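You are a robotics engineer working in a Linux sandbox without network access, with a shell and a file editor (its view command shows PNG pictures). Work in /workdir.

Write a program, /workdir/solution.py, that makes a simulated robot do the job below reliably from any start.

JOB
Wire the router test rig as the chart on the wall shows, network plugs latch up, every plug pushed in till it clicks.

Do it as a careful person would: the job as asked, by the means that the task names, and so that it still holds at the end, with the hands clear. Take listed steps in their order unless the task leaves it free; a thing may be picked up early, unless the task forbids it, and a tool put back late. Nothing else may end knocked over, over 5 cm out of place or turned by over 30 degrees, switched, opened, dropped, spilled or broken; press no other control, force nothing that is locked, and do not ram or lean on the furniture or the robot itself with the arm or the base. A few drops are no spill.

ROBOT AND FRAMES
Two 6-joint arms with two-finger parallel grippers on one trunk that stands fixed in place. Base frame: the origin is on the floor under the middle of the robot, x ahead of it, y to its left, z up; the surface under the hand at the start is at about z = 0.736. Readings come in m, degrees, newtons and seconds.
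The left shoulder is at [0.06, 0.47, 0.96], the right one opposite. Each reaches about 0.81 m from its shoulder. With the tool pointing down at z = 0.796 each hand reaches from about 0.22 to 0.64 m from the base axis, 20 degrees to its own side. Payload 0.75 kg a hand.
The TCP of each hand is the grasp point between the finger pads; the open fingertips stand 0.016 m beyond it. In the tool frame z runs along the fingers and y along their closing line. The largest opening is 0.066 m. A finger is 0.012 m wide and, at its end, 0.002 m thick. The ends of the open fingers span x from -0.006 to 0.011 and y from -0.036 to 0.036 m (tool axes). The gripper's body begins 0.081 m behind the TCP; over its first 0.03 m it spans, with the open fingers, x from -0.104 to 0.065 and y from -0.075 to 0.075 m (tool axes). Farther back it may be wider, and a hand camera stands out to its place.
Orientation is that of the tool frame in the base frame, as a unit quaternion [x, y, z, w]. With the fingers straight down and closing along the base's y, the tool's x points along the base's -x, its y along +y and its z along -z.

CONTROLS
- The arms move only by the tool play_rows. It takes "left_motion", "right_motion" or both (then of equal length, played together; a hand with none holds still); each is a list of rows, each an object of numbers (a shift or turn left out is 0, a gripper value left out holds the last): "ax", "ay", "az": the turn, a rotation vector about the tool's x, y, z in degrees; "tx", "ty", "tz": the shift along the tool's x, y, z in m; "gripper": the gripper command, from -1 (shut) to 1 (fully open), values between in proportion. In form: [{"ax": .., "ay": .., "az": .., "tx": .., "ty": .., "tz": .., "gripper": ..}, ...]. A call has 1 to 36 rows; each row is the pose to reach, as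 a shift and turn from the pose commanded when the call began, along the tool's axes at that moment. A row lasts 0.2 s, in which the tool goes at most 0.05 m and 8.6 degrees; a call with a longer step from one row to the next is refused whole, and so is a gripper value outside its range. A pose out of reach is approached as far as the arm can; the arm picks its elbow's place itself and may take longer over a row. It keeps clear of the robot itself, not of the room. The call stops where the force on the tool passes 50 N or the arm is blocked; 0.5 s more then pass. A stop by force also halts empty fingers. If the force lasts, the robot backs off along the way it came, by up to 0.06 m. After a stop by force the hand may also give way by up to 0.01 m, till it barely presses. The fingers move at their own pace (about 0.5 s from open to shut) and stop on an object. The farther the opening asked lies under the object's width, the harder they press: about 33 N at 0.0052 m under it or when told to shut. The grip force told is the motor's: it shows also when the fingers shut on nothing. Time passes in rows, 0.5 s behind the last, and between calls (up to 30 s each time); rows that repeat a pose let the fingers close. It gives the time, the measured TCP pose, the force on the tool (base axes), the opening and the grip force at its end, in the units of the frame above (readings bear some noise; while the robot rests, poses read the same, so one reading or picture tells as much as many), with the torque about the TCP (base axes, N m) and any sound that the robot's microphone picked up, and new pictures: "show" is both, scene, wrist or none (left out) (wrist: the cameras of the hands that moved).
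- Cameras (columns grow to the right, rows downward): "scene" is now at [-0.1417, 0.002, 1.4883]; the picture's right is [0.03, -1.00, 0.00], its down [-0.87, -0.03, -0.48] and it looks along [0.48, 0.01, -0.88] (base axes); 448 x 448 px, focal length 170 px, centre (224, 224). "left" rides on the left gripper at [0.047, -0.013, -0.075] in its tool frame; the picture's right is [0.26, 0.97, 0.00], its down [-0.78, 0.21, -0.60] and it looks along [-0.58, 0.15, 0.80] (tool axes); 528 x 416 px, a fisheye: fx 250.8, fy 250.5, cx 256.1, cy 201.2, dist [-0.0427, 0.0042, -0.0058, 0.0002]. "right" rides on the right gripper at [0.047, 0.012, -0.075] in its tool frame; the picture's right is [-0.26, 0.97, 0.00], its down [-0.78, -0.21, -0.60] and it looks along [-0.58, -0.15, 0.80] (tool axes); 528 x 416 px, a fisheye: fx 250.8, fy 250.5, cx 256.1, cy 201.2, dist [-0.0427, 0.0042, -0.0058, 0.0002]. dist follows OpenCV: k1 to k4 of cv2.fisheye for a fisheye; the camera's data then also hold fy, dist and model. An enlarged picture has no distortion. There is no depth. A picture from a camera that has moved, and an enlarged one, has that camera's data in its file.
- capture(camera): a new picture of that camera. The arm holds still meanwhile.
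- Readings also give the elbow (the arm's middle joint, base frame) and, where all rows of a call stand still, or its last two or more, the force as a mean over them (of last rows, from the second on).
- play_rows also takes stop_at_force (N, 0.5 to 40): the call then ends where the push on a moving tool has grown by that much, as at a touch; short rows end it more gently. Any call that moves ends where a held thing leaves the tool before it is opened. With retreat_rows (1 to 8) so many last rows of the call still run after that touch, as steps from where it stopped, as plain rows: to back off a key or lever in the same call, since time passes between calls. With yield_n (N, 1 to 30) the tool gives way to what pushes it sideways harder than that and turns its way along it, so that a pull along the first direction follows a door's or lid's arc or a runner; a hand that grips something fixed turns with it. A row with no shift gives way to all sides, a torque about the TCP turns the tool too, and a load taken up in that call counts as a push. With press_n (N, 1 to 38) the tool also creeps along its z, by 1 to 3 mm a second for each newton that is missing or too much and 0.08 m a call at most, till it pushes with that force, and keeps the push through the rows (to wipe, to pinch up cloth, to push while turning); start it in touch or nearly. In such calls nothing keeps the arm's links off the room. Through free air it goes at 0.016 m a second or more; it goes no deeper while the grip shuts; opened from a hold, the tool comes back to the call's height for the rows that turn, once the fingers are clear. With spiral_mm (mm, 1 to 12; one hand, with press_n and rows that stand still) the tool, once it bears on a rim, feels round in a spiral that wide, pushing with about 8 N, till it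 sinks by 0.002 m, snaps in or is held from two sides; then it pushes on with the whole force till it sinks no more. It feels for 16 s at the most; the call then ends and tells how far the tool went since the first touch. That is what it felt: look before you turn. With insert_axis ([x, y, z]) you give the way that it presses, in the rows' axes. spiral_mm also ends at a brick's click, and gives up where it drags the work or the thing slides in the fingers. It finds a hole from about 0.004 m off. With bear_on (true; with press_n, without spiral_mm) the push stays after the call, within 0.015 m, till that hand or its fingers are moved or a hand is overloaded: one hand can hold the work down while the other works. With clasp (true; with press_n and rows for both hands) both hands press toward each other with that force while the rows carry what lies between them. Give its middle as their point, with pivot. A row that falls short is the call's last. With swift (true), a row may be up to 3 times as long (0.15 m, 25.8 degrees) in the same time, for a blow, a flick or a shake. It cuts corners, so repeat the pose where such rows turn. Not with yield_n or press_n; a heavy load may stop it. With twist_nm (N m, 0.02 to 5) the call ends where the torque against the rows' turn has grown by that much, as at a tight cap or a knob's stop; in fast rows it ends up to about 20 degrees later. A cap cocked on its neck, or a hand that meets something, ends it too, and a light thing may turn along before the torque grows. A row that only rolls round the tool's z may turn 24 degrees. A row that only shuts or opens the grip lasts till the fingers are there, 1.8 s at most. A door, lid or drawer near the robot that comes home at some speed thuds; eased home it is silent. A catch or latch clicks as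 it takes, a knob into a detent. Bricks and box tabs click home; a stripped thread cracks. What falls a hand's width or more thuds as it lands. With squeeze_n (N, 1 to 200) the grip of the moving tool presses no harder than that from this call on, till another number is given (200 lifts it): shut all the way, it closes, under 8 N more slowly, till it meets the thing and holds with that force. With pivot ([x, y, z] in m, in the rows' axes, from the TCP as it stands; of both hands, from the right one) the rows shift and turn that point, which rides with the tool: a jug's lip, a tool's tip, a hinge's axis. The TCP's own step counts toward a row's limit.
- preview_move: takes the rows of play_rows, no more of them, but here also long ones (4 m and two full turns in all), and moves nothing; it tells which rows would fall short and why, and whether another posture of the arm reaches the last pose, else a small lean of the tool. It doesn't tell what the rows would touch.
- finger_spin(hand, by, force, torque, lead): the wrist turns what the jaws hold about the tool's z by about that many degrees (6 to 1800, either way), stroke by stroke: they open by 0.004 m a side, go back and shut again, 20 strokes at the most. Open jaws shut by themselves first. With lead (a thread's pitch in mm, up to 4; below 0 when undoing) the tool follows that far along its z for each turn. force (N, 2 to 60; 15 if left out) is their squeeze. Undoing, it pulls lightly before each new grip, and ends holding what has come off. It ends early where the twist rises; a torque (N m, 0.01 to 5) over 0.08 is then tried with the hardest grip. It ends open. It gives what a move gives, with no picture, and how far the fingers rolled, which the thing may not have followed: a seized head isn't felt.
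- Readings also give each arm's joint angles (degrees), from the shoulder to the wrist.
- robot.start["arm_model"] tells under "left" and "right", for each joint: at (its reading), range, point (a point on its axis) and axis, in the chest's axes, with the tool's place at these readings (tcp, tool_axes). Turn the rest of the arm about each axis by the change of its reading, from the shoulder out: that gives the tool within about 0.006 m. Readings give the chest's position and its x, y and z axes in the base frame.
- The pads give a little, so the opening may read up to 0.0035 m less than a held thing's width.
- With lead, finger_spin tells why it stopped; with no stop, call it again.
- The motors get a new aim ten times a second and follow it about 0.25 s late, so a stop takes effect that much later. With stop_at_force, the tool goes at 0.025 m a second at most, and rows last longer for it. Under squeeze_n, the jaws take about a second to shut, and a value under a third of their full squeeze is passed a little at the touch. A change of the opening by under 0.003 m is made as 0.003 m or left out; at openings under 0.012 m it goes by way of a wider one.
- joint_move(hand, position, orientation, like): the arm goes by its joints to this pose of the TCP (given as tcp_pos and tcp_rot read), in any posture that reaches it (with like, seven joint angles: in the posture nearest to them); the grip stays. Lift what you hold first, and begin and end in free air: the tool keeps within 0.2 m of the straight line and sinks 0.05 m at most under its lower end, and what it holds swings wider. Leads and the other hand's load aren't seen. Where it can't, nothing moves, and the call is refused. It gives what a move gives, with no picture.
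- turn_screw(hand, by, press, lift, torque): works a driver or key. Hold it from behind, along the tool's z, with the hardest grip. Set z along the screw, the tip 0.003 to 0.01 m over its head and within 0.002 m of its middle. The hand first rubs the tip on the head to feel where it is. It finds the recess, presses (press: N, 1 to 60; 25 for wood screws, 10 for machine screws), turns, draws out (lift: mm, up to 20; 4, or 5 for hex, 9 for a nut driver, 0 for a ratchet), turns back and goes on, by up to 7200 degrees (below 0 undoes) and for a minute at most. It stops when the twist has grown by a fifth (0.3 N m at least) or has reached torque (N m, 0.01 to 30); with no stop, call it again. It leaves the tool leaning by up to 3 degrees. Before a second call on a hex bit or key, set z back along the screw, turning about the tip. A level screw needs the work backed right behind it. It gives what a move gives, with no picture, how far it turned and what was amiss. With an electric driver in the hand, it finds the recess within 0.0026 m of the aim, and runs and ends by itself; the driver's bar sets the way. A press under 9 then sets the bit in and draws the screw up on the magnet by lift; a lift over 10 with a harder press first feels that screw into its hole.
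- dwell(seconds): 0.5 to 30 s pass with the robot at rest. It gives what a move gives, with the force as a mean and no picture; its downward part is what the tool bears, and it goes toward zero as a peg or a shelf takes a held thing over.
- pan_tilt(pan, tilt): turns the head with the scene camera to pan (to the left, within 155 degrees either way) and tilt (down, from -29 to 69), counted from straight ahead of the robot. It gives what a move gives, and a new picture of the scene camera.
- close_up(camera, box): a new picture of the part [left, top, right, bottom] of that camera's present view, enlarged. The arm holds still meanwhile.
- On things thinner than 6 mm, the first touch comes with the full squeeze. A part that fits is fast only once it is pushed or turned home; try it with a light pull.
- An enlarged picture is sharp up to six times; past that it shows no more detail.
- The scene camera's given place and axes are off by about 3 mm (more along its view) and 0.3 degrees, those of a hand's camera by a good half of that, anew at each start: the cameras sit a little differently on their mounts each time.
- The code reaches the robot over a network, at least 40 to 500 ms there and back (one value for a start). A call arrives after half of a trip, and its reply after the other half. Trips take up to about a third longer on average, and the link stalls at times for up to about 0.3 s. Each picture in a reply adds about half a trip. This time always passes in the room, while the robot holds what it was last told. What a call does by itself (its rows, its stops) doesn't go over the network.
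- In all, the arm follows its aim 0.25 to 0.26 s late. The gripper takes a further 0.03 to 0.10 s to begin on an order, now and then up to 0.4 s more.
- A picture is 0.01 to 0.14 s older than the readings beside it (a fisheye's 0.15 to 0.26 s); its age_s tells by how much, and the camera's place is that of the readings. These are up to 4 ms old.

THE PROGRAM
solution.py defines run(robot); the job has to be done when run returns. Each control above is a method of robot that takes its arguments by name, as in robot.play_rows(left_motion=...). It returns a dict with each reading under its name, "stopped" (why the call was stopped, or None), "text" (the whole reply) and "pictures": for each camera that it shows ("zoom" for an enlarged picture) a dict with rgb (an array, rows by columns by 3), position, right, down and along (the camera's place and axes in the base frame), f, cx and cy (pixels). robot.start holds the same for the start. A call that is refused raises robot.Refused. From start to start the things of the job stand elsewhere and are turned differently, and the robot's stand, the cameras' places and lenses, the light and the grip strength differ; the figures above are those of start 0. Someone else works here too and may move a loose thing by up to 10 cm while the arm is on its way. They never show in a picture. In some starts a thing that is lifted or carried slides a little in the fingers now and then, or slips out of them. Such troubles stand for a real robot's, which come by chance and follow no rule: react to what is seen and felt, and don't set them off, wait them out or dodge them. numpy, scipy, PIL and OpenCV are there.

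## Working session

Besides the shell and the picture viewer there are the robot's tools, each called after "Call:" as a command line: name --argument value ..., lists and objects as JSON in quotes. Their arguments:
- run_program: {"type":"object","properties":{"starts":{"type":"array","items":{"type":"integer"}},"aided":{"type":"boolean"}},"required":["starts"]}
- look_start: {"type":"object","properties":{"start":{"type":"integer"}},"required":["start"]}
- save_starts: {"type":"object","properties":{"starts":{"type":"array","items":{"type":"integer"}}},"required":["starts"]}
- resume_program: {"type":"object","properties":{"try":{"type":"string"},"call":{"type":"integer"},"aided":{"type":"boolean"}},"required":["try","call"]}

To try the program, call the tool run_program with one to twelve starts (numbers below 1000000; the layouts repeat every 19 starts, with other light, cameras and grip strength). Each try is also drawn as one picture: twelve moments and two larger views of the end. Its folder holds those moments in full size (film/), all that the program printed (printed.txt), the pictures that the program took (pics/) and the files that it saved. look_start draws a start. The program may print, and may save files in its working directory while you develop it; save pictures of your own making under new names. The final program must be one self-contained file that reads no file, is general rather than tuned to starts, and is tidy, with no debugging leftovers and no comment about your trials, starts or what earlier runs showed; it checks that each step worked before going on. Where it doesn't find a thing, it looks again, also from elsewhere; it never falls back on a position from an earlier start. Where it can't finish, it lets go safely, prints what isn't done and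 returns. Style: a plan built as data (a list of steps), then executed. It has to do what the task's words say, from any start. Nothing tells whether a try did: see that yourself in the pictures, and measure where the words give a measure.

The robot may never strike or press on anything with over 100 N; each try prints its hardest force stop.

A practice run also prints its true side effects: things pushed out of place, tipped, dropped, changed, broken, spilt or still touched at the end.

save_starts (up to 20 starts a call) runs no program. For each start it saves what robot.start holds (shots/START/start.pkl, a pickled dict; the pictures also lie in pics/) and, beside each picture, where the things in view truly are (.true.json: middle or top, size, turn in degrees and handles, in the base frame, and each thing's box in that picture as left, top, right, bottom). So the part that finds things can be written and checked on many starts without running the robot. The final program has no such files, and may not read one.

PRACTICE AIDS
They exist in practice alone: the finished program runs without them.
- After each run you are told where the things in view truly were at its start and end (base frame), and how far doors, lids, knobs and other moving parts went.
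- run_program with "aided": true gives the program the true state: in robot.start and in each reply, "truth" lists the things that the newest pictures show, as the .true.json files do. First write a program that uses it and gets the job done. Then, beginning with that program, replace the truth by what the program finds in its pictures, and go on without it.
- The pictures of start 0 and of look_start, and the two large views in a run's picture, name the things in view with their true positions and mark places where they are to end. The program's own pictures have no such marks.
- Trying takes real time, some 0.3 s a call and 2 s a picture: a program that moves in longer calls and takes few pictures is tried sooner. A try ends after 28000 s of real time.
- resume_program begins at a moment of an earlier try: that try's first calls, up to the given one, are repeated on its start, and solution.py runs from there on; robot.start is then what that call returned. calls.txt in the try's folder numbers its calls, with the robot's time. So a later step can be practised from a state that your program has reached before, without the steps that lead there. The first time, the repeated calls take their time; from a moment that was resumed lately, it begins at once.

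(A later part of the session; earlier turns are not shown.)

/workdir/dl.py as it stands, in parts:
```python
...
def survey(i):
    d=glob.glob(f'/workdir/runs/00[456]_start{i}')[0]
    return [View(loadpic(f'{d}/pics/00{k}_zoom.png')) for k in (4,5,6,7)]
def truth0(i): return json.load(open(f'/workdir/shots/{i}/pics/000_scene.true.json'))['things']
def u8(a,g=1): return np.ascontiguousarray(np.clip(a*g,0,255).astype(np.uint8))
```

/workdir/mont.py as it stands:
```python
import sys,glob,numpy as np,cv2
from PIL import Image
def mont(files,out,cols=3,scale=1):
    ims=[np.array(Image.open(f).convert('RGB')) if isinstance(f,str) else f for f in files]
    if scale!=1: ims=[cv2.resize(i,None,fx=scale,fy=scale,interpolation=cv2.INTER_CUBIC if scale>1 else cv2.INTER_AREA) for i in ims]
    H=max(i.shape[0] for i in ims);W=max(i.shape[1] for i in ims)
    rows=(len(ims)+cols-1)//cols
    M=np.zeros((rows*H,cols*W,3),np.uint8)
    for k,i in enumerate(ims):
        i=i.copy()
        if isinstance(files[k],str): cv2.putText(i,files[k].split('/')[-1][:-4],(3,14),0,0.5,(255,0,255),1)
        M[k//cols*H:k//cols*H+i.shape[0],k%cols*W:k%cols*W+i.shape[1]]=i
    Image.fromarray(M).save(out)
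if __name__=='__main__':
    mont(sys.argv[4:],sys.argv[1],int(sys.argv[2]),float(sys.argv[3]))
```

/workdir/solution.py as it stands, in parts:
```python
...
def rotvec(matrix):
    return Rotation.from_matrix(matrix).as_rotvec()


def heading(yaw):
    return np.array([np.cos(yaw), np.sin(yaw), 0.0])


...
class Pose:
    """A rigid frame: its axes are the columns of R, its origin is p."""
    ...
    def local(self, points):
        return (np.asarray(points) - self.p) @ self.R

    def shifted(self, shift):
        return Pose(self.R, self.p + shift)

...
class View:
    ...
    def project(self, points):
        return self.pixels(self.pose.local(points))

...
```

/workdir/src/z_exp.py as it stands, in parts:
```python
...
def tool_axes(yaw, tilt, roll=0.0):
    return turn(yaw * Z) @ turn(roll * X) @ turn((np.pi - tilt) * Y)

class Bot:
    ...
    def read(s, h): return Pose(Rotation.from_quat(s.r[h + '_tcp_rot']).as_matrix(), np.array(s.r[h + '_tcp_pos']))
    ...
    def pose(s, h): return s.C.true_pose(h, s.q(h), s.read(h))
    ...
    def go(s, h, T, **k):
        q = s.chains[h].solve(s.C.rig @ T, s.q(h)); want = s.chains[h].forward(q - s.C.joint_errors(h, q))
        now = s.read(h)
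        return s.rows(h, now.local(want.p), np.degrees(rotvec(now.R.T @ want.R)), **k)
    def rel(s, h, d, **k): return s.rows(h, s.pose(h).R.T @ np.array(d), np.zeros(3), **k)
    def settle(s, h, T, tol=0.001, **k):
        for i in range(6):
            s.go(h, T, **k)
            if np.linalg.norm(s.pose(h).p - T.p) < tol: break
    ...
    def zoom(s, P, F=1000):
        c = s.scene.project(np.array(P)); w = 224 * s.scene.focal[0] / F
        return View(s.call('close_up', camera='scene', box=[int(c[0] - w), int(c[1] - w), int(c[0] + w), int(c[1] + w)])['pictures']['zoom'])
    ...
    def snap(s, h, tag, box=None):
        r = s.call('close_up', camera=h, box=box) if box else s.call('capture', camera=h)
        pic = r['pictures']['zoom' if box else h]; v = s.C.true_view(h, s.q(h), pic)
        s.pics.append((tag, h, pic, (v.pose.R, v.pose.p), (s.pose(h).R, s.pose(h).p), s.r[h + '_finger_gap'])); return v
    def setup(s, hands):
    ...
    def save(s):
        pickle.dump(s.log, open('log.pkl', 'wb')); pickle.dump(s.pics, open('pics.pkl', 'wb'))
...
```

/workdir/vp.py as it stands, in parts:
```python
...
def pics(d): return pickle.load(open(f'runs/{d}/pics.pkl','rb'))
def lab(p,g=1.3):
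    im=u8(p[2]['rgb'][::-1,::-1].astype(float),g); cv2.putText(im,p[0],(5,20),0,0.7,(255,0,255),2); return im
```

```bash
cd /workdir; cat src/c_arm.py src/z_exp.py; cat dl.py vp.py; cat tmp/fric.py
```

```text
# ---------------------------------------------------------------- the arms' geometry

JOINTS = [0, 1, 3, 4, 5, 6]
HANDS = ("left", "right")
IDENTITY = Pose(np.eye(3), np.zeros(3))


class Chain:
    """The six joints of an arm, in the base frame."""

    def __init__(self, model, chest):
        self.axes = unit(np.array(model["axis"])[JOINTS])
        self.points = np.array(model["point"])[JOINTS] + chest
        self.at = np.radians(model["at"])[JOINTS]
        self.limits = np.radians(model["range"])[JOINTS]
        self.tool = Pose(Rotation.from_matrix(np.transpose(model["tool_axes"])).as_matrix(), model["tcp"] + chest)
        self.skews = [np.cross(np.eye(3), axis) for axis in self.axes]

    def spread(self, q):
        """For rows of joint angles: the tool's axes and place, and each joint's axis and place."""
        R, p, axes, points = np.tile(np.eye(3), (len(q), 1, 1)), np.zeros((len(q), 3)), [], []
        for axis, point, skew, angle in zip(self.axes, self.points, self.skews, (q - self.at).T):
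            axes.append(R @ axis)
            points.append(R @ point + p)
            angle = angle[:, None, None]
            R = R @ (np.eye(3) + np.sin(angle) * skew + (1 - np.cos(angle)) * (skew @ skew))
            p = points[-1] - R @ point
        return R @ self.tool.R, R @ self.tool.p + p, np.stack(axes, 1), np.stack(points, 1)

    def forward(self, q):
        R, p, _, _ = self.spread(q[None])
        return Pose(R[0], p[0])

    def weights(self, q):
        """The rough torque of the arm's own weight at each joint, for rows of joint angles."""
        _, tool, axes, points = self.spread(q)
        links = ((1, (points[:, 1] + points[:, 2]) / 2), (3, (points[:, 2] + points[:, 4]) / 2),
                 (5, 0.6 * points[:, 4] + 0.4 * tool))
        return sum(8.0 * (axes * np.cross(middle[:, None] - points, -Z)).sum(-1) * (np.arange(6) <= last)
                   for last, middle in links)

    def solve(self, pose, q):
        """The joint angles nearest to q that give this pose, or None."""
        for _ in range(30):
            R, p, axes, points = (part[0] for part in self.spread(q[None]))
            miss = np.r_[pose.p - p, rotvec(pose.R @ R.T)]
            if np.abs(miss).max() < 1e-5:
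                return q
            jacobian = np.c_[np.cross(axes, p - points), axes].T
            step = np.linalg.solve(jacobian.T @ jacobian + 1e-7 * np.eye(6), jacobian.T @ miss)
            q = q + step * min(1.0, 0.3 / np.abs(step).max())
        return None


# ---------------------------------------------------------------- where the hands truly are

@dataclass
class Mark:
    """A small flat patch of the rig, as the head camera saw it."""
    centre: np.ndarray
    down: np.ndarray
    size: np.ndarray
    socket: Socket = None
    template: np.ndarray = None


MARK_STEP = 0.5 * MM


def rig_marks(views):
    marks = []
    for socket in SOCKETS:
        size = np.array([22, 17] if socket.kind == "network" else [16, 15]) * MM
        marks.append(Mark(socket.centre, -Z, size, socket))
        marks.append(Mark(np.array([0, socket.y, LABEL_HEIGHT]), -Z, np.array([28, 12]) * MM))
    for device, side in itertools.product(DEVICES, (-1, 1)):
        centre = np.array([18 * MM, (device.left + device.right) / 2 + side * 18 * MM, device.height])
        marks.append(Mark(centre, -X, np.array([36, 20]) * MM))
    for mark in marks:
        mark.template = log_grey(mosaic(views, grid(mark.centre, -Y, mark.down, mark.size, MARK_STEP))[0])
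    return marks


def sight_marks(view, marks, reach, least=0.68, guesses=1):
    """Finds marks within reach of where the view expects them: rows of mark, pixel and score."""
    grey, sightings = log_grey(view.rgb), []
    for mark in marks:
        away = view.pose.p - mark.centre
        facing = unit(away) @ np.cross(mark.down, -Y)
        coarse = np.linalg.norm(away) / view.focal[0] > 2.2 * MM * facing
        if facing < 0.35 or coarse or not view.shows(view.project(mark.centre), 8):
            continue
        image, _ = view.sample(grid(mark.centre, -Y, mark.down, mark.size + 2 * reach, MARK_STEP), grey)
        scores = cv2.matchTemplate(blur(image, 0.8), mark.template, cv2.TM_CCOEFF_NORMED)
        for _ in range(guesses):
            score, place = peak(scores)
            if score > least:
                seen = mark.centre + MARK_STEP * (place[1] * mark.down - place[0] * Y)
                sightings.append((mark, view.project(seen), score))
            row, column = np.unravel_index(np.argmax(scores), scores.shape)
            scores[max(0, row - 12):row + 13, max(0, column - 12):column + 13] = -1
    return sightings


def agreeing_sightings(view, marks):
    """Of many guesses at the marks, those that one turn of the camera explains."""
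    sightings = sight_marks(view, marks, 35 * MM, 0.55, guesses=3)
    if len(sightings) < 4:
        return []
    seen = view.rays([pixel for _, pixel, _ in sightings])
    expected = unit(np.array([mark.centre for mark, _, _ in sightings]) - view.pose.p)
    weights = np.array([score for _, _, score in sightings]) - 0.45
    best, chosen = 0.0, []
    for pair in map(list, itertools.combinations(np.argsort(-weights)[:25], 2)):
        if np.prod(expected[pair], 0).sum() > 0.995:
            continue
        rotation = Rotation.align_vectors(expected[pair], seen[pair])[0]
        misses = np.linalg.norm(rotation.apply(seen) - expected, axis=1)
        support = weights @ np.clip(1 - (misses / 0.035) ** 2, 0, 1)
        if rotation.magnitude() < 0.25 and support > best:
            best, chosen = support, [s for s, miss in zip(sightings, misses) if miss < 0.03]
    return chosen


def fit_view(view, sightings, shift=10 * MM, angle=0.07):
    """The view moved so that it explains the sightings, and those that it explains."""
    if len(sightings) < 2:
        return view, []
    points = np.array([mark.centre for mark, _, _ in sightings])
    pixels = np.array([pixel for _, pixel, _ in sightings])
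    noise = 0.4 * max(1.0, view.focal[0] / 400)

    def misses(q):
        off = view.pixels(view.pose.nudged(q).local(points)) - pixels
        return np.r_[off.ravel() / noise, q[:3] / shift, q[3:] / angle]

    start = least_squares(misses, np.zeros(6), x_scale=0.01, loss="soft_l1").x
    fit = least_squares(misses, start, x_scale=0.01, loss="cauchy", f_scale=1.5)
    good = np.linalg.norm(fit.fun[:-6].reshape(-1, 2), axis=1) < 3
    return view.seen_from(view.pose.nudged(fit.x)), [s for s, ok in zip(sightings, good) if ok]


class Calibration:
    """The joints' offsets and give, the hand cameras' seats and the rig's place.

    They are fitted to all that the hand cameras have seen of the rig.
    """
    HAND_DOUBT = np.r_[[0.02] * 3, [0.05] * 3, 1e-6, 0.002, 0.002, 0.01, 0.012, 1e-6, [1.5 * MM] * 3, [0.003] * 3]
    RIG_DOUBT = np.r_[[6 * MM] * 3, [0.004] * 2, 0.006]
    DOUBT = np.r_[HAND_DOUBT, HAND_DOUBT, RIG_DOUBT]

    def __init__(self, chains, rig):
        self.chains, self.first_rig = chains, rig
        self.values = np.zeros(len(self.DOUBT))
        self.shots = {hand: [] for hand in HANDS}

    def _parts(self, hand, values):
        own = values[18 * HANDS.index(hand):][:18]
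        return own[:6], own[6:12], IDENTITY.nudged(own[12:])

    def _rig(self, values):
        return self.first_rig @ IDENTITY.nudged(values[36:])

    @property
    def rig(self):
        return self._rig(self.values)

    def joint_errors(self, hand, q):
        offsets, give, _ = self._parts(hand, self.values)
        return offsets + give * self.chains[hand].weights(q[None])[0]

    def true_pose(self, hand, q, read):
        """Where a frame that rides on the hand and is read at `read` lies in the rig's frame."""
        chain = self.chains[hand]
        return self.rig.inverse() @ chain.forward(q + self.joint_errors(hand, q)) @ chain.forward(q).inverse() @ read

    def true_view(self, hand, q, picture):
        view = View(picture)
        return view.seen_from(self.true_pose(hand, q, view.pose) @ self._parts(hand, self.values)[2])

    def add(self, hand, q, picture, sightings):
        view, chain = View(picture), self.chains[hand]
        pixels = np.array([pixel for _, pixel, _ in sightings])
        self.shots[hand].append((q, chain.weights(q[None])[0], chain.forward(q).inverse() @ view.pose,
                                 np.array([mark.centre for mark, _, _ in sightings]),
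                                 view.seen_from(IDENTITY).rays(pixels)))

    def refit(self):
        """Gives the median miss, as an angle."""
        packed = {}
        for hand, shots in self.shots.items():
            if shots:
                q, weights, seats, points, rays = zip(*shots)
                packed[hand] = (np.array(q), np.array(weights), np.array([s.R for s in seats]),
                                np.array([s.p for s in seats]), np.vstack(points), np.vstack(rays),
                                np.repeat(np.arange(len(shots)), [len(p) for p in points]))

        def misses(scaled):
            values, out = scaled * self.DOUBT, []
            for hand, (q, weights, seat_axes, seat_places, points, rays, shot) in packed.items():
                offsets, give, mount = self._parts(hand, values)
                R, p, _, _ = self.chains[hand].spread(q + offsets + give * weights)
                in_tool = np.einsum("ni,nij->nj", self._rig(values)(points) - p[shot], R[shot])
                local = mount.local(np.einsum("ni,nij->nj", in_tool - seat_places[shot], seat_axes[shot]))
                out.append((unit(local) - rays).ravel() / 0.0016)
            return np.r_[np.concatenate(out), scaled]

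        fit = least_squares(misses, self.values / self.DOUBT, loss="soft_l1", max_nfev=15)
        self.values = fit.x * self.DOUBT
        return 0.0016 * np.median(np.linalg.norm(fit.fun[:-len(self.DOUBT)].reshape(-1, 3), axis=1))

import pickle, json
np.set_printoptions(precision=4, suppress=True, linewidth=200)

def tool_axes(yaw, tilt, roll=0.0):
    return turn(yaw * Z) @ turn(roll * X) @ turn((np.pi - tilt) * Y)

class Bot:
    def __init__(s, robot):
        s.robot = robot; s.r = robot.start; s.log = []; s.n = 0
        s.chains = {h: Chain(s.r['arm_model'][h], np.array(s.r['chest position'])) for h in HANDS}
        s.cmd = {h: s.read(h) for h in HANDS}
    def call(s, name, **k):
        r = getattr(s.robot, name)(**k); s.n += 1
        if 'clock' in r: s.r = r
        s.log.append((s.n, name, k, {a: b for a, b in r.items() if a != 'pictures'}))
        if r.get('stopped'): print(s.n, 'stopped:', r['stopped'])
        return r
    def read(s, h): return Pose(Rotation.from_quat(s.r[h + '_tcp_rot']).as_matrix(), np.array(s.r[h + '_tcp_pos']))
    def q(s, h): return np.radians(s.r[h + '_joint angles'])[JOINTS]
    def pose(s, h): return s.C.true_pose(h, s.q(h), s.read(h))
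    def show(s, h, tag=''):
        T = s.pose(h); e = Rotation.from_matrix(T.R @ turn(-np.pi * Y)).as_euler('ZXY', degrees=True)
        extra = [l for l in s.r['text'].split('\n') if not l.startswith(('left', 'right', 'chest', 'head', 'clock'))]
        print(s.n, tag, (T.p * 1000).round(1), e.round(1), 'F', s.r[h + '_wrist_force'], 'gap', s.r[h + '_finger_gap'], s.r[h + '_grip_force'], extra or '')
    def rows(s, h, d, rv, step=0.03, hold=1, grip=None, **k):
        n = int(max(1, np.ceil(np.linalg.norm(d) / step), np.ceil(np.linalg.norm(rv) / 7)))
        rows = []
        for f in [(i + 1) / n for i in range(n)] + [1] * hold:
            row = dict(zip(['tx', 'ty', 'tz', 'ax', 'ay', 'az'], map(float, np.r_[d, rv] * f)))
            if grip is not None: row['gripper'] = float(grip)
            rows.append(row)
        return s.call('play_rows', **{h + '_motion': rows}, **k)
    def go(s, h, T, **k):
        q = s.chains[h].solve(s.C.rig @ T, s.q(h)); want = s.chains[h].forward(q - s.C.joint_errors(h, q))
        now = s.read(h)
        return s.rows(h, now.local(want.p), np.degrees(rotvec(now.R.T @ want.R)), **k)
    def rel(s, h, d, **k): return s.rows(h, s.pose(h).R.T @ np.array(d), np.zeros(3), **k)
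    def settle(s, h, T, tol=0.001, **k):
        for i in range(6):
            s.go(h, T, **k)
            if np.linalg.norm(s.pose(h).p - T.p) < tol: break
    def jm(s, h, P, R): return s.call('joint_move', hand=h, position=[float(a) for a in P], orientation=Rotation.from_matrix(R).as_quat().tolist())
    def zoom(s, P, F=1000):
        c = s.scene.project(np.array(P)); w = 224 * s.scene.focal[0] / F
        return View(s.call('close_up', camera='scene', box=[int(c[0] - w), int(c[1] - w), int(c[0] + w), int(c[1] + w)])['pictures']['zoom'])
    def head(s, pan, tilt): s.scene = View(s.call('pan_tilt', pan=pan, tilt=tilt)['pictures']['scene'])
    def snap(s, h, tag, box=None):
        r = s.call('close_up', camera=h, box=box) if box else s.call('capture', camera=h)
        pic = r['pictures']['zoom' if box else h]; v = s.C.true_view(h, s.q(h), pic)
        s.pics.append((tag, h, pic, (v.pose.R, v.pose.p), (s.pose(h).R, s.pose(h).p), s.r[h + '_finger_gap'])); return v
    def setup(s, hands):
        s.pics = []
        park = {'left': [0.22, 0.5, 1.1], 'right': [0.22, -0.45, 1.1]}
        for h in park: s.jm(h, park[h], tool_axes(0, 0))
        s.head(5, 52)
        V = [s.zoom([0.42, y, 0.75], 1100) for y in (0.3, 0.07, -0.15)]
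        rig = find_rig(V); s.M = rig_marks([v.seen_from(rig.inverse() @ v.pose) for v in V]); s.C = Calibration(s.chains, rig)
        for h in hands:
            sg = 1 if h == 'left' else -1
            for i, (x, y, z, yaw, tilt) in enumerate([(-.13, .2, .12, -10, 25), (-.12, .07, .11, -25, 20), (-.13, .08, .09, 25, 35), (-.11, .25, .08, -35, 15), (-.08, .2, .05, 0, 25), (-.07, .12, .05, 0, 25), (-.07, .06, .05, 0, 25), (-.13, .15, .06, 10, 10)]):
                s.go(h, Pose(tool_axes(np.radians(yaw * sg), np.radians(tilt)), np.array([x, y * sg, z])), hold=2)
                v = s.snap(h, 'cal'); v2, S = fit_view(v, agreeing_sightings(v, s.M)); v2, S = fit_view(v, sight_marks(v2, s.M, 5 * MM))
                if len(S) >= 4: s.C.add(h, s.q(h), v.picture, S); e = s.C.refit()
                print(h, i, len(S), round(e * 250, 2), end='; ')
            print()
            s.rel(h, [0, 0, 0.08])
            if h != hands[-1]: s.jm(h, park[h], tool_axes(0, 0))
    def save(s):
        pickle.dump(s.log, open('log.pkl', 'wb')); pickle.dump(s.pics, open('pics.pkl', 'wb'))
def gap(g): return 2 * g / 0.066 - 1
BOX = [170, 60, 350, 240]
import glob,json,pickle,sys,time
from PIL import Image
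from mont import mont
for _f in sorted(glob.glob('/workdir/src/[a-y]_*.py')): exec(compile(open(_f).read(),_f,'exec'))
np.set_printoptions(precision=4,suppress=True,linewidth=220)
def loadpic(f):
    p={k:(np.array(v) if isinstance(v,list) else v) for k,v in json.load(open(f[:-4]+'.json')).items()}
    p['rgb']=np.array(Image.open(f).convert('RGB')); return p
def survey(i):
    d=glob.glob(f'/workdir/runs/00[456]_start{i}')[0]
    return [View(loadpic(f'{d}/pics/00{k}_zoom.png')) for k in (4,5,6,7)]
def truth0(i): return json.load(open(f'/workdir/shots/{i}/pics/000_scene.true.json'))['things']
def u8(a,g=1): return np.ascontiguousarray(np.clip(a*g,0,255).astype(np.uint8))
from dl import *
def pics(d): return pickle.load(open(f'runs/{d}/pics.pkl','rb'))
def lab(p,g=1.3):
    im=u8(p[2]['rgb'][::-1,::-1].astype(float),g); cv2.putText(im,p[0],(5,20),0,0.7,(255,0,255),2); return im
from dl import *
def series(d,st,hand):
    start=pickle.load(open(f'shots/{st}/start.pkl','rb')); ch=Chain(start['arm_model'][hand],np.array([0,0,0.96])); out=[]; cmd=None
    for i,name,k,r in pickle.load(open(f'runs/{d}/log.pkl','rb')):
        if 'clock' not in r: continue
        rd=Pose(Rotation.from_quat(r[hand+'_tcp_rot']).as_matrix(),np.array(r[hand+'_tcp_pos']))
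        if name=='joint_move' and k['hand']==hand: cmd=Pose(Rotation.from_quat(k['orientation']).as_matrix(),np.array(k['position']))
        elif name=='play_rows' and hand+'_motion' in k:
            if k.get('press_n'): break
            w=k[hand+'_motion'][-1]; cmd=cmd@Pose(turn(np.radians([w['ax'],w['ay'],w['az']])),np.array([w['tx'],w['ty'],w['tz']]))
        else: continue
        q=np.radians(r[hand+'_joint angles'])[JOINTS]; qr=ch.solve(rd,q); qc=ch.solve(cmd,q)
        if qc is None: break
        _,p,A,P=(a[0] for a in ch.spread(qr[None])); Jm=np.c_[np.cross(A,p-P),A].T
        tau=-Jm.T@np.r_[r[hand+'_wrist_force'],r[hand+'_ft_torque']]
        out.append((i,qc,qr,tau,ch.weights(qr[None])[0],q))
    return out
if __name__=='__main__':
    S=series('009_start0',0,'right'); qp=S[0]
    for s in S[1:]:
        if s[0]>44: print(s[0],'dcmd',np.degrees(s[1]-qp[1]).round(2),'dq',np.degrees(s[2]-qp[2]).round(2),'e',np.degrees(s[1]-s[2]).round(2),'tau',s[3].round(2))
        qp=s
    E=np.array([s[1]-s[2] for s in S]); T=np.array([s[3] for s in S]); W=np.array([s[4] for s in S])
    for j in range(6):
        A=np.c_[T[:,j],W[:,j],np.ones(len(T))]; c=np.linalg.lstsq(A,np.degrees(E[:,j]),rcond=None)[0]; print(j,c,(np.degrees(E[:,j])-A@c).std())
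```

```bash
cd /workdir; cat mont.py; python3 -c "
from vp import *
P=pics('009_start0')
print([(i,p[0],p[2]['rgb'].shape) for i,p in enumerate(P)])
"; ls runs
```

```text
import sys,glob,numpy as np,cv2
from PIL import Image
def mont(files,out,cols=3,scale=1):
    ims=[np.array(Image.open(f).convert('RGB')) if isinstance(f,str) else f for f in files]
    if scale!=1: ims=[cv2.resize(i,None,fx=scale,fy=scale,interpolation=cv2.INTER_CUBIC if scale>1 else cv2.INTER_AREA) for i in ims]
    H=max(i.shape[0] for i in ims);W=max(i.shape[1] for i in ims)
    rows=(len(ims)+cols-1)//cols
    M=np.zeros((rows*H,cols*W,3),np.uint8)
    for k,i in enumerate(ims):
        i=i.copy()
        if isinstance(files[k],str): cv2.putText(i,files[k].split('/')[-1][:-4],(3,14),0,0.5,(255,0,255),1)
        M[k//cols*H:k//cols*H+i.shape[0],k%cols*W:k%cols*W+i.shape[1]]=i
    Image.fromarray(M).save(out)
if __name__=='__main__':
    mont(sys.argv[4:],sys.argv[1],int(sys.argv[2]),float(sys.argv[3]))
[(0, 'cal', (416, 528, 3)), (1, 'cal', (416, 528, 3)), (2, 'cal', (416, 528, 3)), (3, 'cal', (416, 528, 3)), (4, 'cal', (416, 528, 3)), (5, 'cal', (416, 528, 3)), (6, 'cal', (416, 528, 3)), (7, 'cal', (416, 528, 3)), (8, 'cal', (416, 528, 3)), (9, 'cal', (416, 528, 3)), (10, 'cal', (416, 528, 3)), (11, 'cal', (416, 528, 3)), (12, 'cal', (416, 528, 3)), (13, 'cal', (416, 528, 3)), (14, 'cal', (416, 528, 3)), (15, 'cal', (416, 528, 3)), (16, 'hover', (416, 528, 3)), (17, 'hover', (528, 528, 3)), (18, 'low', (528, 528, 3)), (19, 'shut', (528, 528, 3)), (20, 'lift', (528, 528, 3)), (21, 'front', (416, 528, 3)), (22, 'front', (528, 528, 3)), (23, 'push', (528, 528, 3)), (24, 'push', (528, 528, 3)), (25, 'push', (528, 528, 3)), (26, 'push', (528, 528, 3)), (27, 'push', (528, 528, 3)), (28, 'end', (528, 528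, 3)), (29, 'spiral', (528, 528, 3)), (30, 'after', (528, 528, 3)), (31, 'hover', (416, 528, 3)), (32, 'hover', (528, 528, 3)), (33, 'low', (528, 528, 3)), (34, 'shut', (528, 528, 3)), (35, 'lift', (528, 528, 3)), (36, 'front', (416, 528, 3)), (37, 'front', (528, 528, 3)), (38, 'push', (528, 528, 3)), (39, 'push', (528, 528, 3)), (40, 'push', (528, 528, 3)), (41, 'push', (528, 528, 3)), (42, 'push', (528, 528, 3)), (43, 'end', (528, 528, 3)), (44, 'spiral', (528, 528, 3)), (45, 'after', (528, 528, 3))]
002_start0
003_start0
004_start1
004_start2
004_start3
005_start0
005_start10
005_start4
005_start5
005_start6
005_start7
005_start8
005_start9
006_start11
006_start12
006_start13
006_start14
006_start15
006_start16
006_start17
006_start18
007_start0
008_start0
008_start3
009_start0
```

View /workdir/start0/pics/000_scene.png

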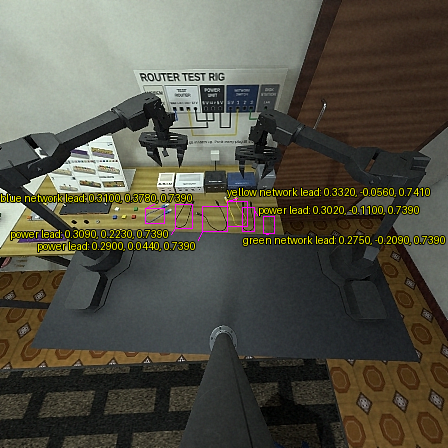

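```bash
cd /workdir; python3 -c "
from vp import *
P=pics('009_start0')
mont([lab(P[i]) for i in (17,18,19,22,32,33,34,37)],'tmp/a.png',4,0.9)
V=survey(0)
mont([u8(v.rgb,1.1) for v in V],'tmp/b.png',4,1)
"
```

```text
(no output)
```

View /workdir/tmp/a.png

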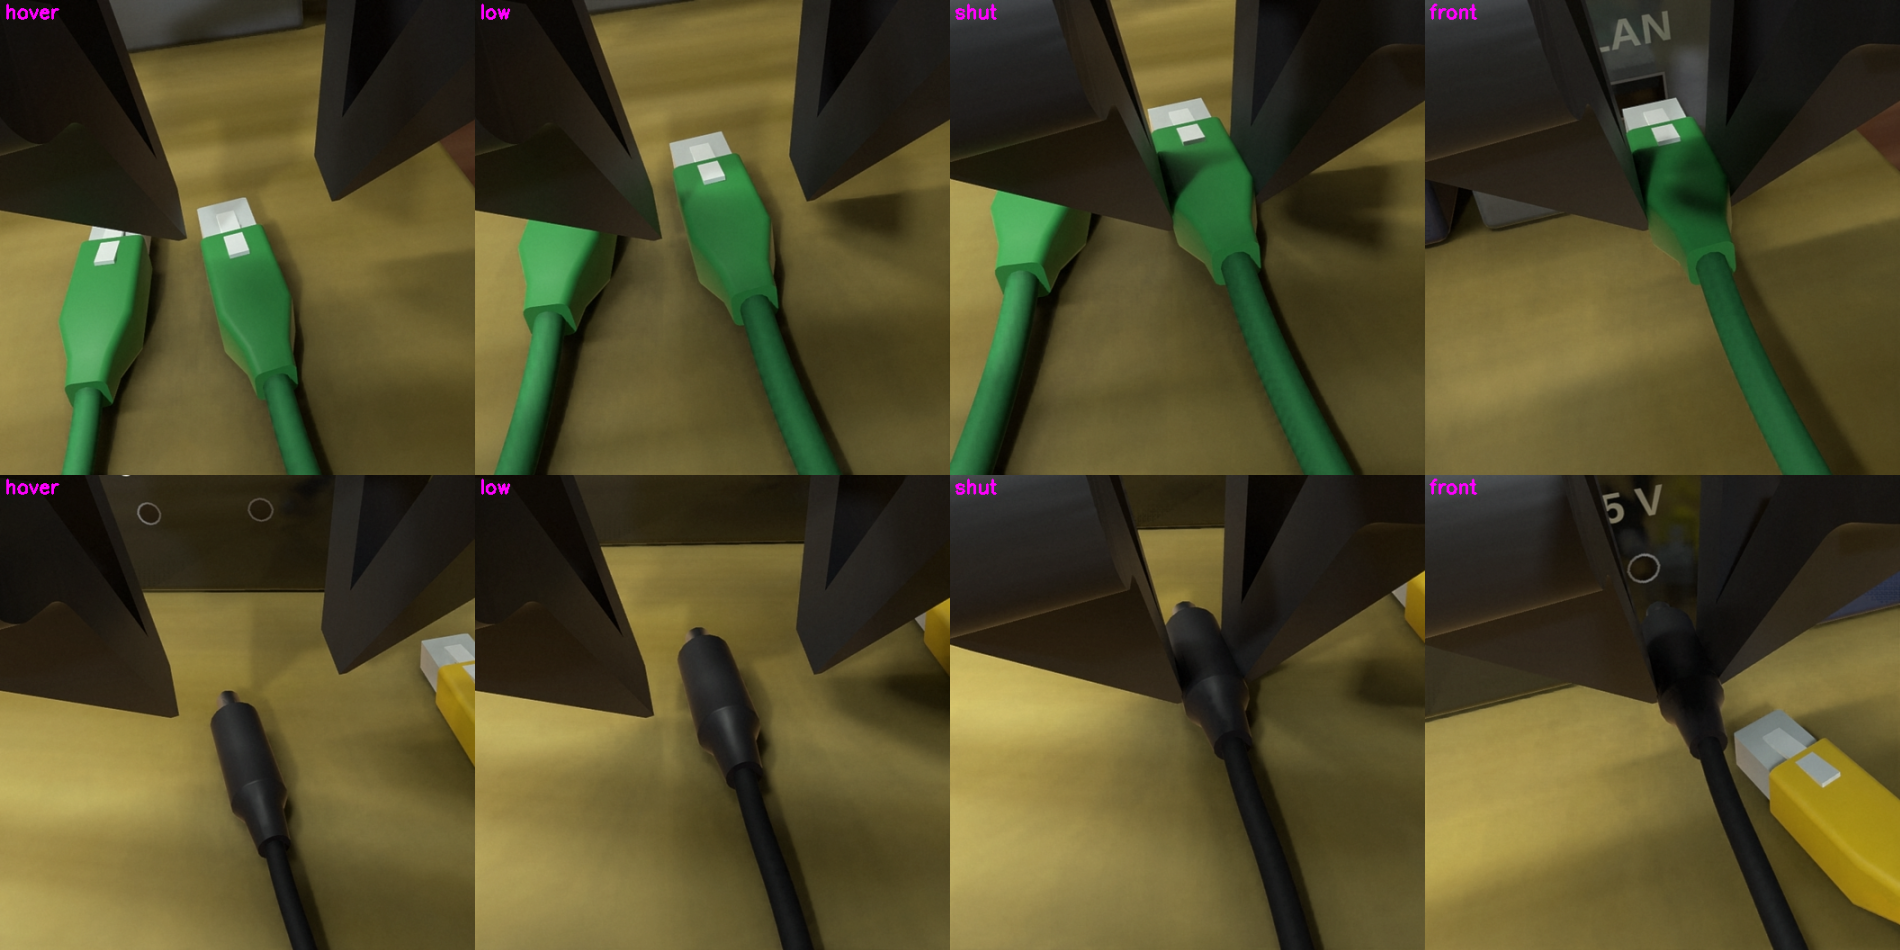

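View /workdir/tmp/b.png

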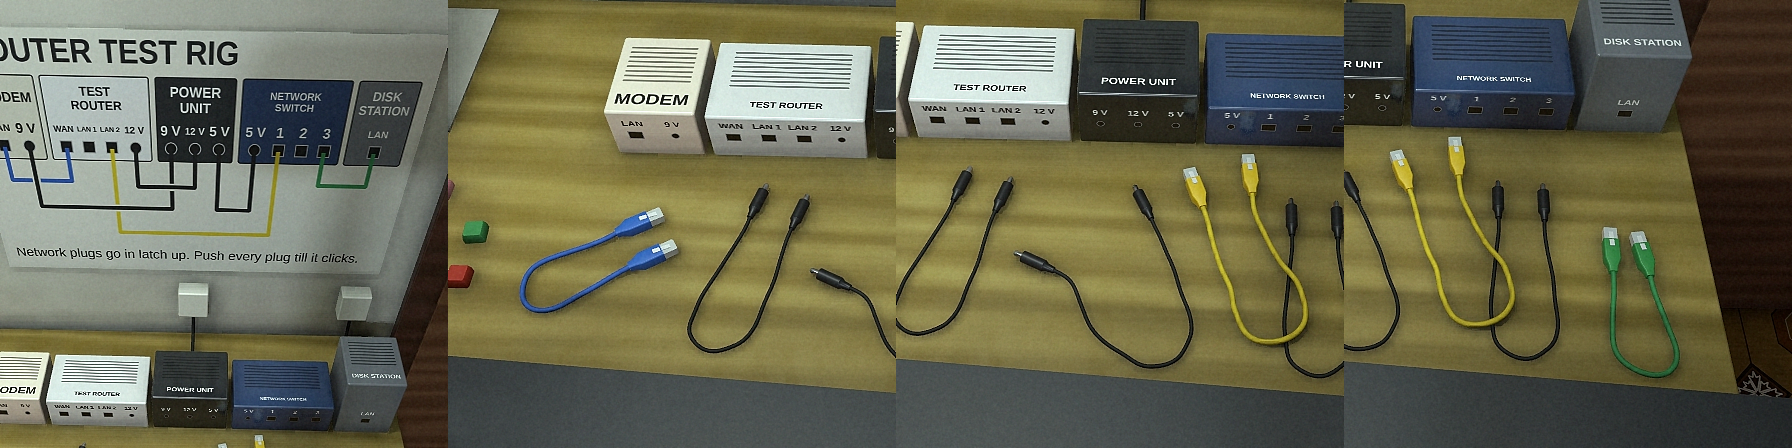

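```bash
cd /workdir; ls runs/008_start0/pics | grep zoom.png | tr '\n' ' '; python3 -c "
from vp import *
f=sorted(glob.glob('runs/008_start0/pics/*zoom.png'))
mont(f[3:15],'tmp/a.png',4,0.8)
for t in truth0(0): print(t)
" | cut -c1-330
```

```text
004_zoom.png 005_zoom.png 006_zoom.png 010_zoom.png 013_zoom.png 017_zoom.png 020_zoom.png 024_zoom.png 028_zoom.png 068_zoom.png 071_zoom.png 075_zoom.png 079_zoom.png 082_zoom.png 086_zoom.png {'name': 'blue network lead', 'centre': [0.31, 0.378, 0.739], 'corners': [[0.272, 0.395, 0.739], [0.322, 0.324, 0.742], [0.357, 0.346, 0.742], [0.309, 0.415, 0.739]], 'top_z': 0.742, 'box': [145, 208, 164, 223]}
{'name': 'blue network plug', 'centre': [0.369, 0.328, 0.742], 'size': [0.014, 0.012, 0.045], 'yaw': -146.0, 'tilt': 90, 'foot_top_z': [0.736, 0.748]}
{'name': 'blue network plug', 'centre': [0.335, 0.307, 0.742], 'size': [0.014, 0.012, 0.045], 'yaw': -144.0, 'tilt': 90, 'foot_top_z': [0.736, 0.748]}
{'name': 'yellow network lead', 'centre': [0.332, -0.056, 0.741], 'corners': [[0.265, -0.058, 0.741], [0.285, -0.098, 0.743], [0.419, -0.051, 0.742], [0.399, -0.005, 0.742]], 'top_z': 0.744, 'box': [227, 201, 247, 226]}
{'name': 'yellow network plug', 'centre': [0.419, 0.003, 0.742], 'size': [0.014, 0.012, 0.045], 'yaw': -69.0, 'tilt': 90, 'foot_top_z': [0.736, 0.748]}
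{'name': 'yellow network plug', 'centre': [0.44, -0.048, 0.742], 'size': [0.014, 0.012, 0.045], 'yaw': -83.0, 'tilt': 90, 'foot_top_z': [0.736, 0.749]}
{'name': 'green network lead', 'centre': [0.275, -0.209, 0.739], 'corners': [[0.236, -0.228, 0.739], [0.326, -0.221, 0.742], [0.327, -0.189, 0.742], [0.243, -0.192, 0.739]], 'top_z': 0.742, 'box': [263, 216, 274, 233]}
{'name': 'green network plug', 'centre': [0.349, -0.188, 0.742], 'size': [0.014, 0.012, 0.045], 'yaw': -89.0, 'tilt': 90, 'foot_top_z': [0.736, 0.748]}
{'name': 'green network plug', 'centre': [0.347, -0.216, 0.742], 'size': [0.014, 0.012, 0.045], 'yaw': -79.0, 'tilt': 90, 'foot_top_z': [0.736, 0.748]}
{'name': 'power lead', 'centre': [0.309, 0.223, 0.739], 'corners': [[0.254, 0.214, 0.738], [0.378, 0.186, 0.742], [0.387, 0.228, 0.742], [0.258, 0.254, 0.738]], 'top_z': 0.742, 'box': [175, 204, 192, 228]}
{'name': 'power plug', 'centre': [0.406, 0.223, 0.742], 'size': [0.011, 0.011, 0.042], 'yaw': -102.0, 'tilt': 90, 'foot_top_z': [0.736, 0.747]}
{'name': 'power plug', 'centre': [0.397, 0.182, 0.742], 'size': [0.011, 0.011, 0.042], 'yaw': -102.0, 'tilt': 90, 'foot_top_z': [0.736, 0.747]}
{'name': 'power lead', 'centre': [0.29, 0.044, 0.739], 'corners': [[0.235, 0.038, 0.739], [0.266, -0.002, 0.738], [0.383, 0.042, 0.742], [0.319, 0.124, 0.742]], 'top_z': 0.742, 'box': [202, 206, 227, 231]}
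{'name': 'power plug', 'centre': [0.326, 0.143, 0.742], 'size': [0.011, 0.011, 0.042], 'yaw': -22.0, 'tilt': 90, 'foot_top_z': [0.736, 0.748]}
{'name': 'power plug', 'centre': [0.4, 0.051, 0.742], 'size': [0.011, 0.011, 0.042], 'yaw': -62.0, 'tilt': 90, 'foot_top_z': [0.736, 0.747]}
{'name': 'power lead', 'centre': [0.302, -0.11, 0.739], 'corners': [[0.245, -0.092, 0.738], [0.25, -0.131, 0.738], [0.377, -0.13, 0.742], [0.376, -0.088, 0.742]], 'top_z': 0.742, 'box': [242, 207, 254, 231]}
```

View /workdir/tmp/a.png

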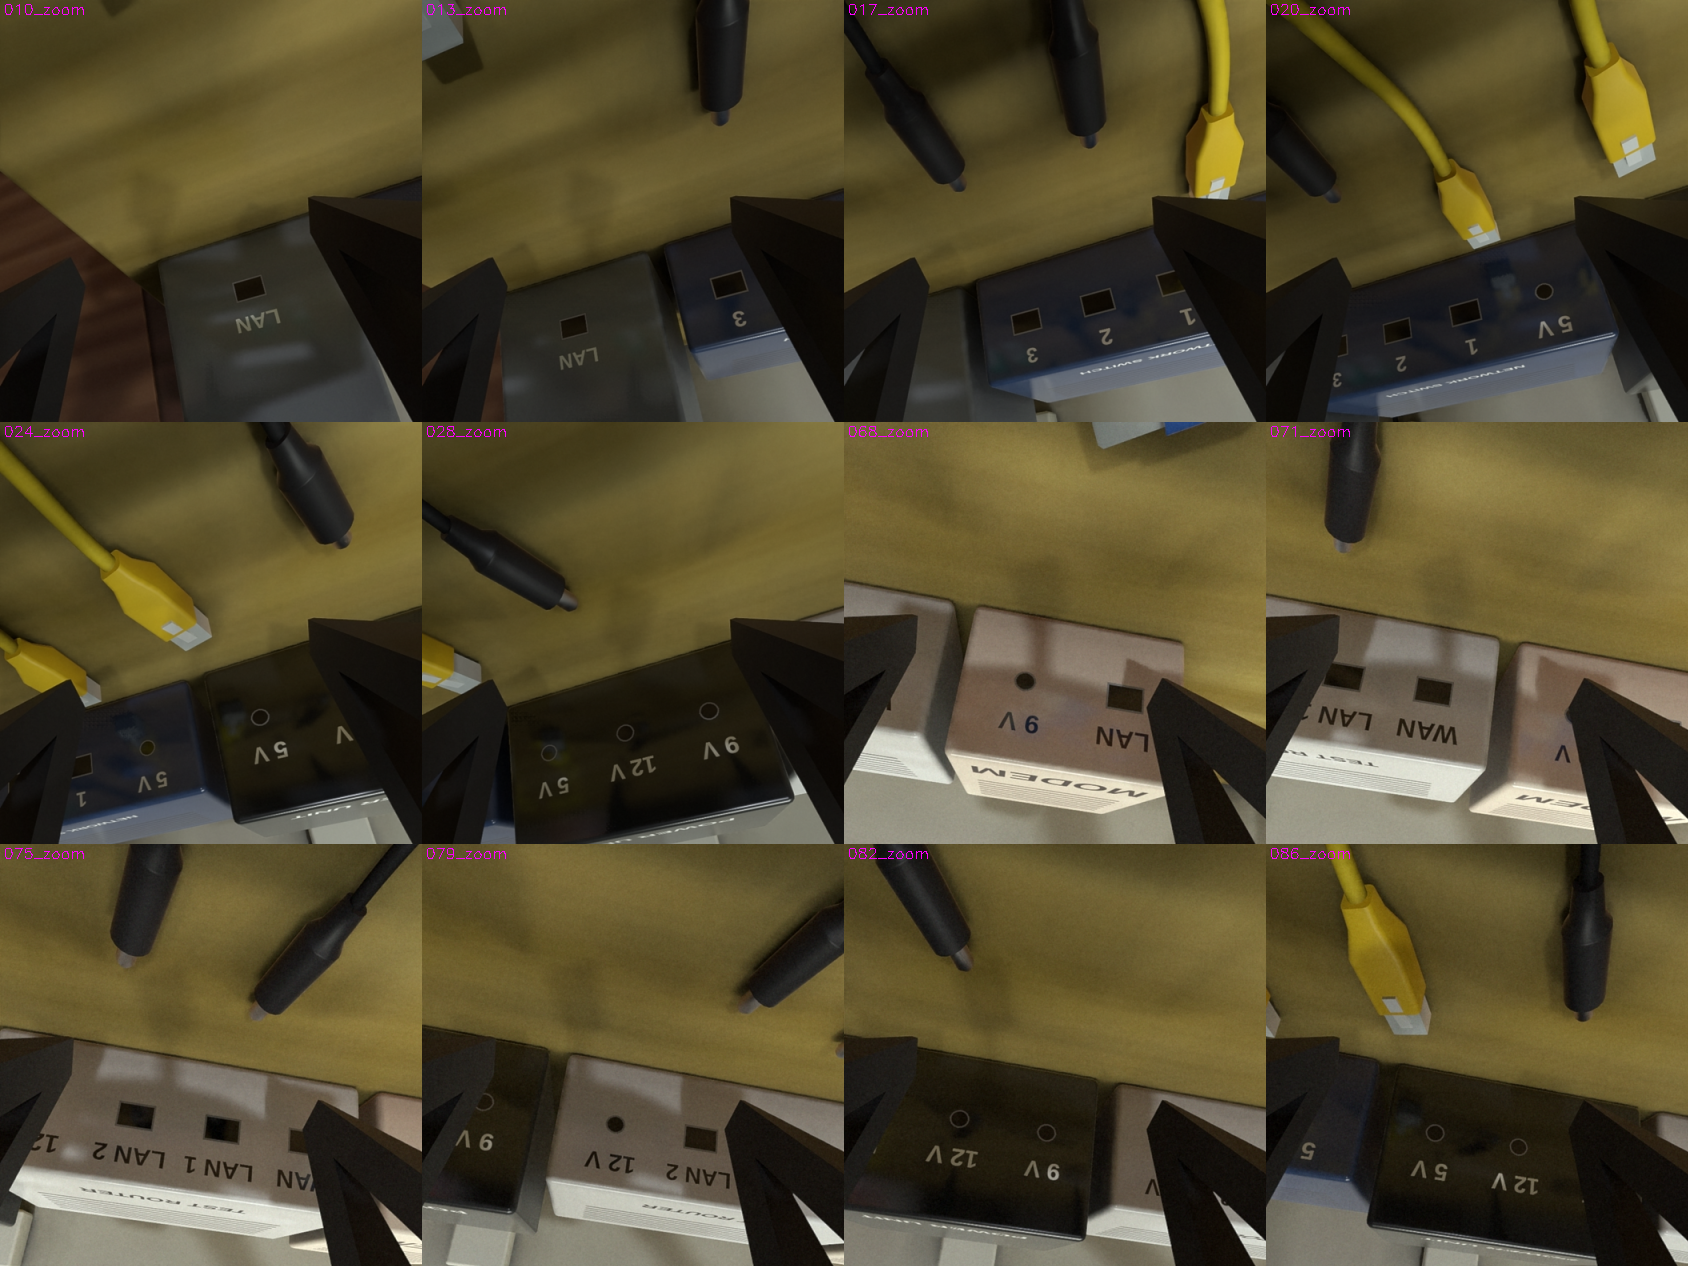

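```bash
cd /workdir; cat > tmp/e.py <<'EOF'
def run(robot):
    b = Bot(robot); b.setup(['left']); h='left'
    th = robot.start['truth']
    th = th['things'] if isinstance(th, dict) else th
    plugs = [t for t in th if 'plug' in t['name']]
    rig = b.C.rig
    print('rig', rig.p, rotvec(rig.R))
    for t in (plugs[1], plugs[8]):
        c = rig.local(np.array(t['centre'])); c[2]=0.006
        hd = np.radians(t['yaw']+90) - rotvec(rig.R)[2]
        print(t['name'], c, np.degrees(hd))
        side = hd + (np.pi/2 if hd < 0 else -np.pi/2)
        for tag, yaw, tilt, back, z in (('top', side, 0, -0.04, 0.035), ('side', side, 35, 0.035, 0.03), ('side2', side, 15, 0.0, 0.03), ('front', side + (0.7 if hd < 0 else -0.7), 20, 0.01, 0.03), ('rear', hd, 25, 0.01, 0.035), ('rear2', hd, 0, -0.03, 0.035)):
            T = Pose(tool_axes(yaw, np.radians(tilt)), c*[1,1,0] - back*heading(yaw) + z*Z)
            b.go(h, T.shifted(0.03*Z)); b.settle(h, T, tol=0.004, hold=2)
            v = b.snap(h, tag); px = v.project(c); w = 0.03/np.linalg.norm(v.pose.p-c)*250
            b.snap(h, tag+'z', [int(px[0]-w), int(px[1]-w), int(px[0]+w), int(px[1]+w)])
            b.rel(h, [0,0,0.03])
    b.save()
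EOF
cat src/[a-y]_*.py src/z_exp.py tmp/e.py > solution.py
```

```text
(no output)
```

Call:
run_program --starts '[0]' --aided true

```text
start 0: the program crashed; ended at 34 s after 27 calls; force stops 0; side effects: none; picture: runs/010_start0/film.png
truly, at the start (base frame, m): blue network lead middle [0.31, 0.378, 0.739]; blue network plug middle [0.369, 0.328, 0.742], turned -146.0 degrees; blue network plug middle [0.335, 0.307, 0.742], turned -144.0 degrees; yellow network lead middle [0.332, -0.056, 0.741]; yellow network plug middle [0.419, 0.003, 0.742], turned -69.0 degrees; yellow network plug middle [0.44, -0.048, 0.742], turned -83.0 degrees; green network lead middle [0.275, -0.209, 0.739]; green network plug middle [0.349, -0.188, 0.742], turned -89.0 degrees; green network plug middle [0.347, -0.216, 0.742], turned -79.0 degrees; power lead middle [0.309, 0.223, 0.739]; power plug middle [0.406, 0.223, 0.742], turned -102.0 degrees; power plug middle [0.397, 0.182, 0.742], turned -102.0 degrees; power lead middle [0.29, 0.044, 0.739]; power plug middle [0.326, 0.143, 0.742], turned -22.0 degrees; power plug middle [0.4, 0.051, 0.742], turned -62.0 degrees; power lead middle [0.302, -0.11, 0.739]
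truly, at the end (base frame, m): blue network lead middle [0.31, 0.378, 0.739]; blue network plug middle [0.369, 0.328, 0.742], turned -146.0 degrees; blue network plug middle [0.335, 0.307, 0.742], turned -144.0 degrees; yellow network lead middle [0.332, -0.056, 0.741]; yellow network plug middle [0.419, 0.003, 0.742], turned -69.0 degrees; yellow network plug middle [0.44, -0.048, 0.742], turned -83.0 degrees; green network lead middle [0.275, -0.209, 0.739]; green network plug middle [0.349, -0.188, 0.742], turned -89.0 degrees; green network plug middle [0.347, -0.216, 0.742], turned -79.0 degrees; power lead middle [0.309, 0.223, 0.739]; power plug middle [0.406, 0.223, 0.742], turned -102.0 degrees; power plug middle [0.397, 0.182, 0.742], turned -102.0 degrees; power lead middle [0.29, 0.044, 0.739]; power plug middle [0.326, 0.143, 0.742], turned -22.0 degrees; power plug middle [0.4, 0.051, 0.742], turned -62.0 degrees; power lead middle [0.302, -0.11, 0.739]
left 0 8 0.2; left 1 10 0.18; left 2 14 0.18; left 3 11 0.22; left 4 6 0.25; left 5 6 0.28; left 6 6 0.28; left 7 10 0.26; 
rig [0.4681 0.0647 0.7335] [ 0.0007 -0.0002  0.0655]
blue network plug [-0.1169  0.2505  0.006 ] -57.754498954097876
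Traceback (most recent call last):
  File "solution.py", line 579, in run
    b.snap(h, tag+'z', [int(px[0]-w), int(px[1]-w), int(px[0]+w), int(px[1]+w)])
    ~~~~~~^^^^^^^^^^^^^^^^^^^^^^^^^^^^^^^^^^^^^^^^^^^^^^^^^^^^^^^^^^^^^^^^^^^^^^
  File "solution.py", line 539, in snap
    r = s.call('close_up', camera=h, box=box) if box else s.call('capture', camera=h)
        ~~~~~~^^^^^^^^^^^^^^^^^^^^^^^^^^^^^^^
  File "solution.py", line 504, in call
    r = getattr(s.robot, name)(**k); s.n += 1
Refused: -7 is not a number from 0 to 416
```

```bash
cd /workdir; python3 - <<'EOF'
s=open('src/z_exp.py').read()
s=s.replace("    def snap(s, h, tag, box=None):\n","    def snap(s, h, tag, box=None):\n        if box:\n            dx = max(0, -box[0]) - max(0, box[2] - 528); dy = max(0, -box[1]) - max(0, box[3] - 416); box = [box[0] + dx, box[1] + dy, box[2] + dx, box[3] + dy]\n")
open('src/z_exp.py','w').write(s)
EOF
sed -i "s/('top', side, 0, -0.04, 0.035)/('top', side, 0, -0.025, 0.035)/; s/('rear2', hd, 0, -0.03, 0.035)/('rear2', hd, 0, -0.02, 0.035)/" tmp/e.py
cat src/[a-y]_*.py src/z_exp.py tmp/e.py > solution.py
```

```text
(no output)
```

Call:
run_program --starts '[0]' --aided true

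```text
start 0: the program ran to its end; ended at 104 s after 93 calls; force stops 0; side effects: none; picture: runs/011_start0/film.png
truly, at the start (base frame, m): blue network lead middle [0.31, 0.378, 0.739]; blue network plug middle [0.369, 0.328, 0.742], turned -146.0 degrees; blue network plug middle [0.335, 0.307, 0.742], turned -144.0 degrees; yellow network lead middle [0.332, -0.056, 0.741]; yellow network plug middle [0.419, 0.003, 0.742], turned -69.0 degrees; yellow network plug middle [0.44, -0.048, 0.742], turned -83.0 degrees; green network lead middle [0.275, -0.209, 0.739]; green network plug middle [0.349, -0.188, 0.742], turned -89.0 degrees; green network plug middle [0.347, -0.216, 0.742], turned -79.0 degrees; power lead middle [0.309, 0.223, 0.739]; power plug middle [0.406, 0.223, 0.742], turned -102.0 degrees; power plug middle [0.397, 0.182, 0.742], turned -102.0 degrees; power lead middle [0.29, 0.044, 0.739]; power plug middle [0.326, 0.143, 0.742], turned -22.0 degrees; power plug middle [0.4, 0.051, 0.742], turned -62.0 degrees; power lead middle [0.302, -0.11, 0.739]
truly, at the end (base frame, m): blue network lead middle [0.31, 0.378, 0.739]; blue network plug middle [0.369, 0.328, 0.742], turned -146.0 degrees; blue network plug middle [0.335, 0.307, 0.742], turned -144.0 degrees; yellow network lead middle [0.332, -0.056, 0.741]; yellow network plug middle [0.419, 0.003, 0.742], turned -69.0 degrees; yellow network plug middle [0.44, -0.048, 0.742], turned -83.0 degrees; green network lead middle [0.275, -0.209, 0.739]; green network plug middle [0.349, -0.188, 0.742], turned -89.0 degrees; green network plug middle [0.347, -0.216, 0.742], turned -79.0 degrees; power lead middle [0.309, 0.223, 0.739]; power plug middle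 [0.406, 0.223, 0.742], turned -102.0 degrees; power plug middle [0.397, 0.182, 0.742], turned -102.0 degrees; power lead middle [0.29, 0.044, 0.739]; power plug middle [0.326, 0.143, 0.742], turned -22.0 degrees; power plug middle [0.4, 0.051, 0.742], turned -62.0 degrees; power lead middle [0.302, -0.11, 0.739]
left 0 8 0.18; left 1 11 0.17; left 2 14 0.2; left 3 11 0.23; left 4 6 0.24; left 5 6 0.24; left 6 6 0.25; left 7 10 0.24; 
rig [0.4691 0.0647 0.7347] [-0.0014 -0.0009  0.0651]
blue network plug [-0.1181  0.2506  0.006 ] -57.73115677306602
power plug [-0.1377  0.0875  0.006 ] 64.268843226934
```

```bash
cd /workdir; python3 -c "
from vp import *
P=pics('011_start0')
Z_=[p for p in P if p[0].endswith('z')]
mont([lab(p,1.5) for p in Z_],'tmp/a.png',4,0.9)
"
```

```text
(no output)
```

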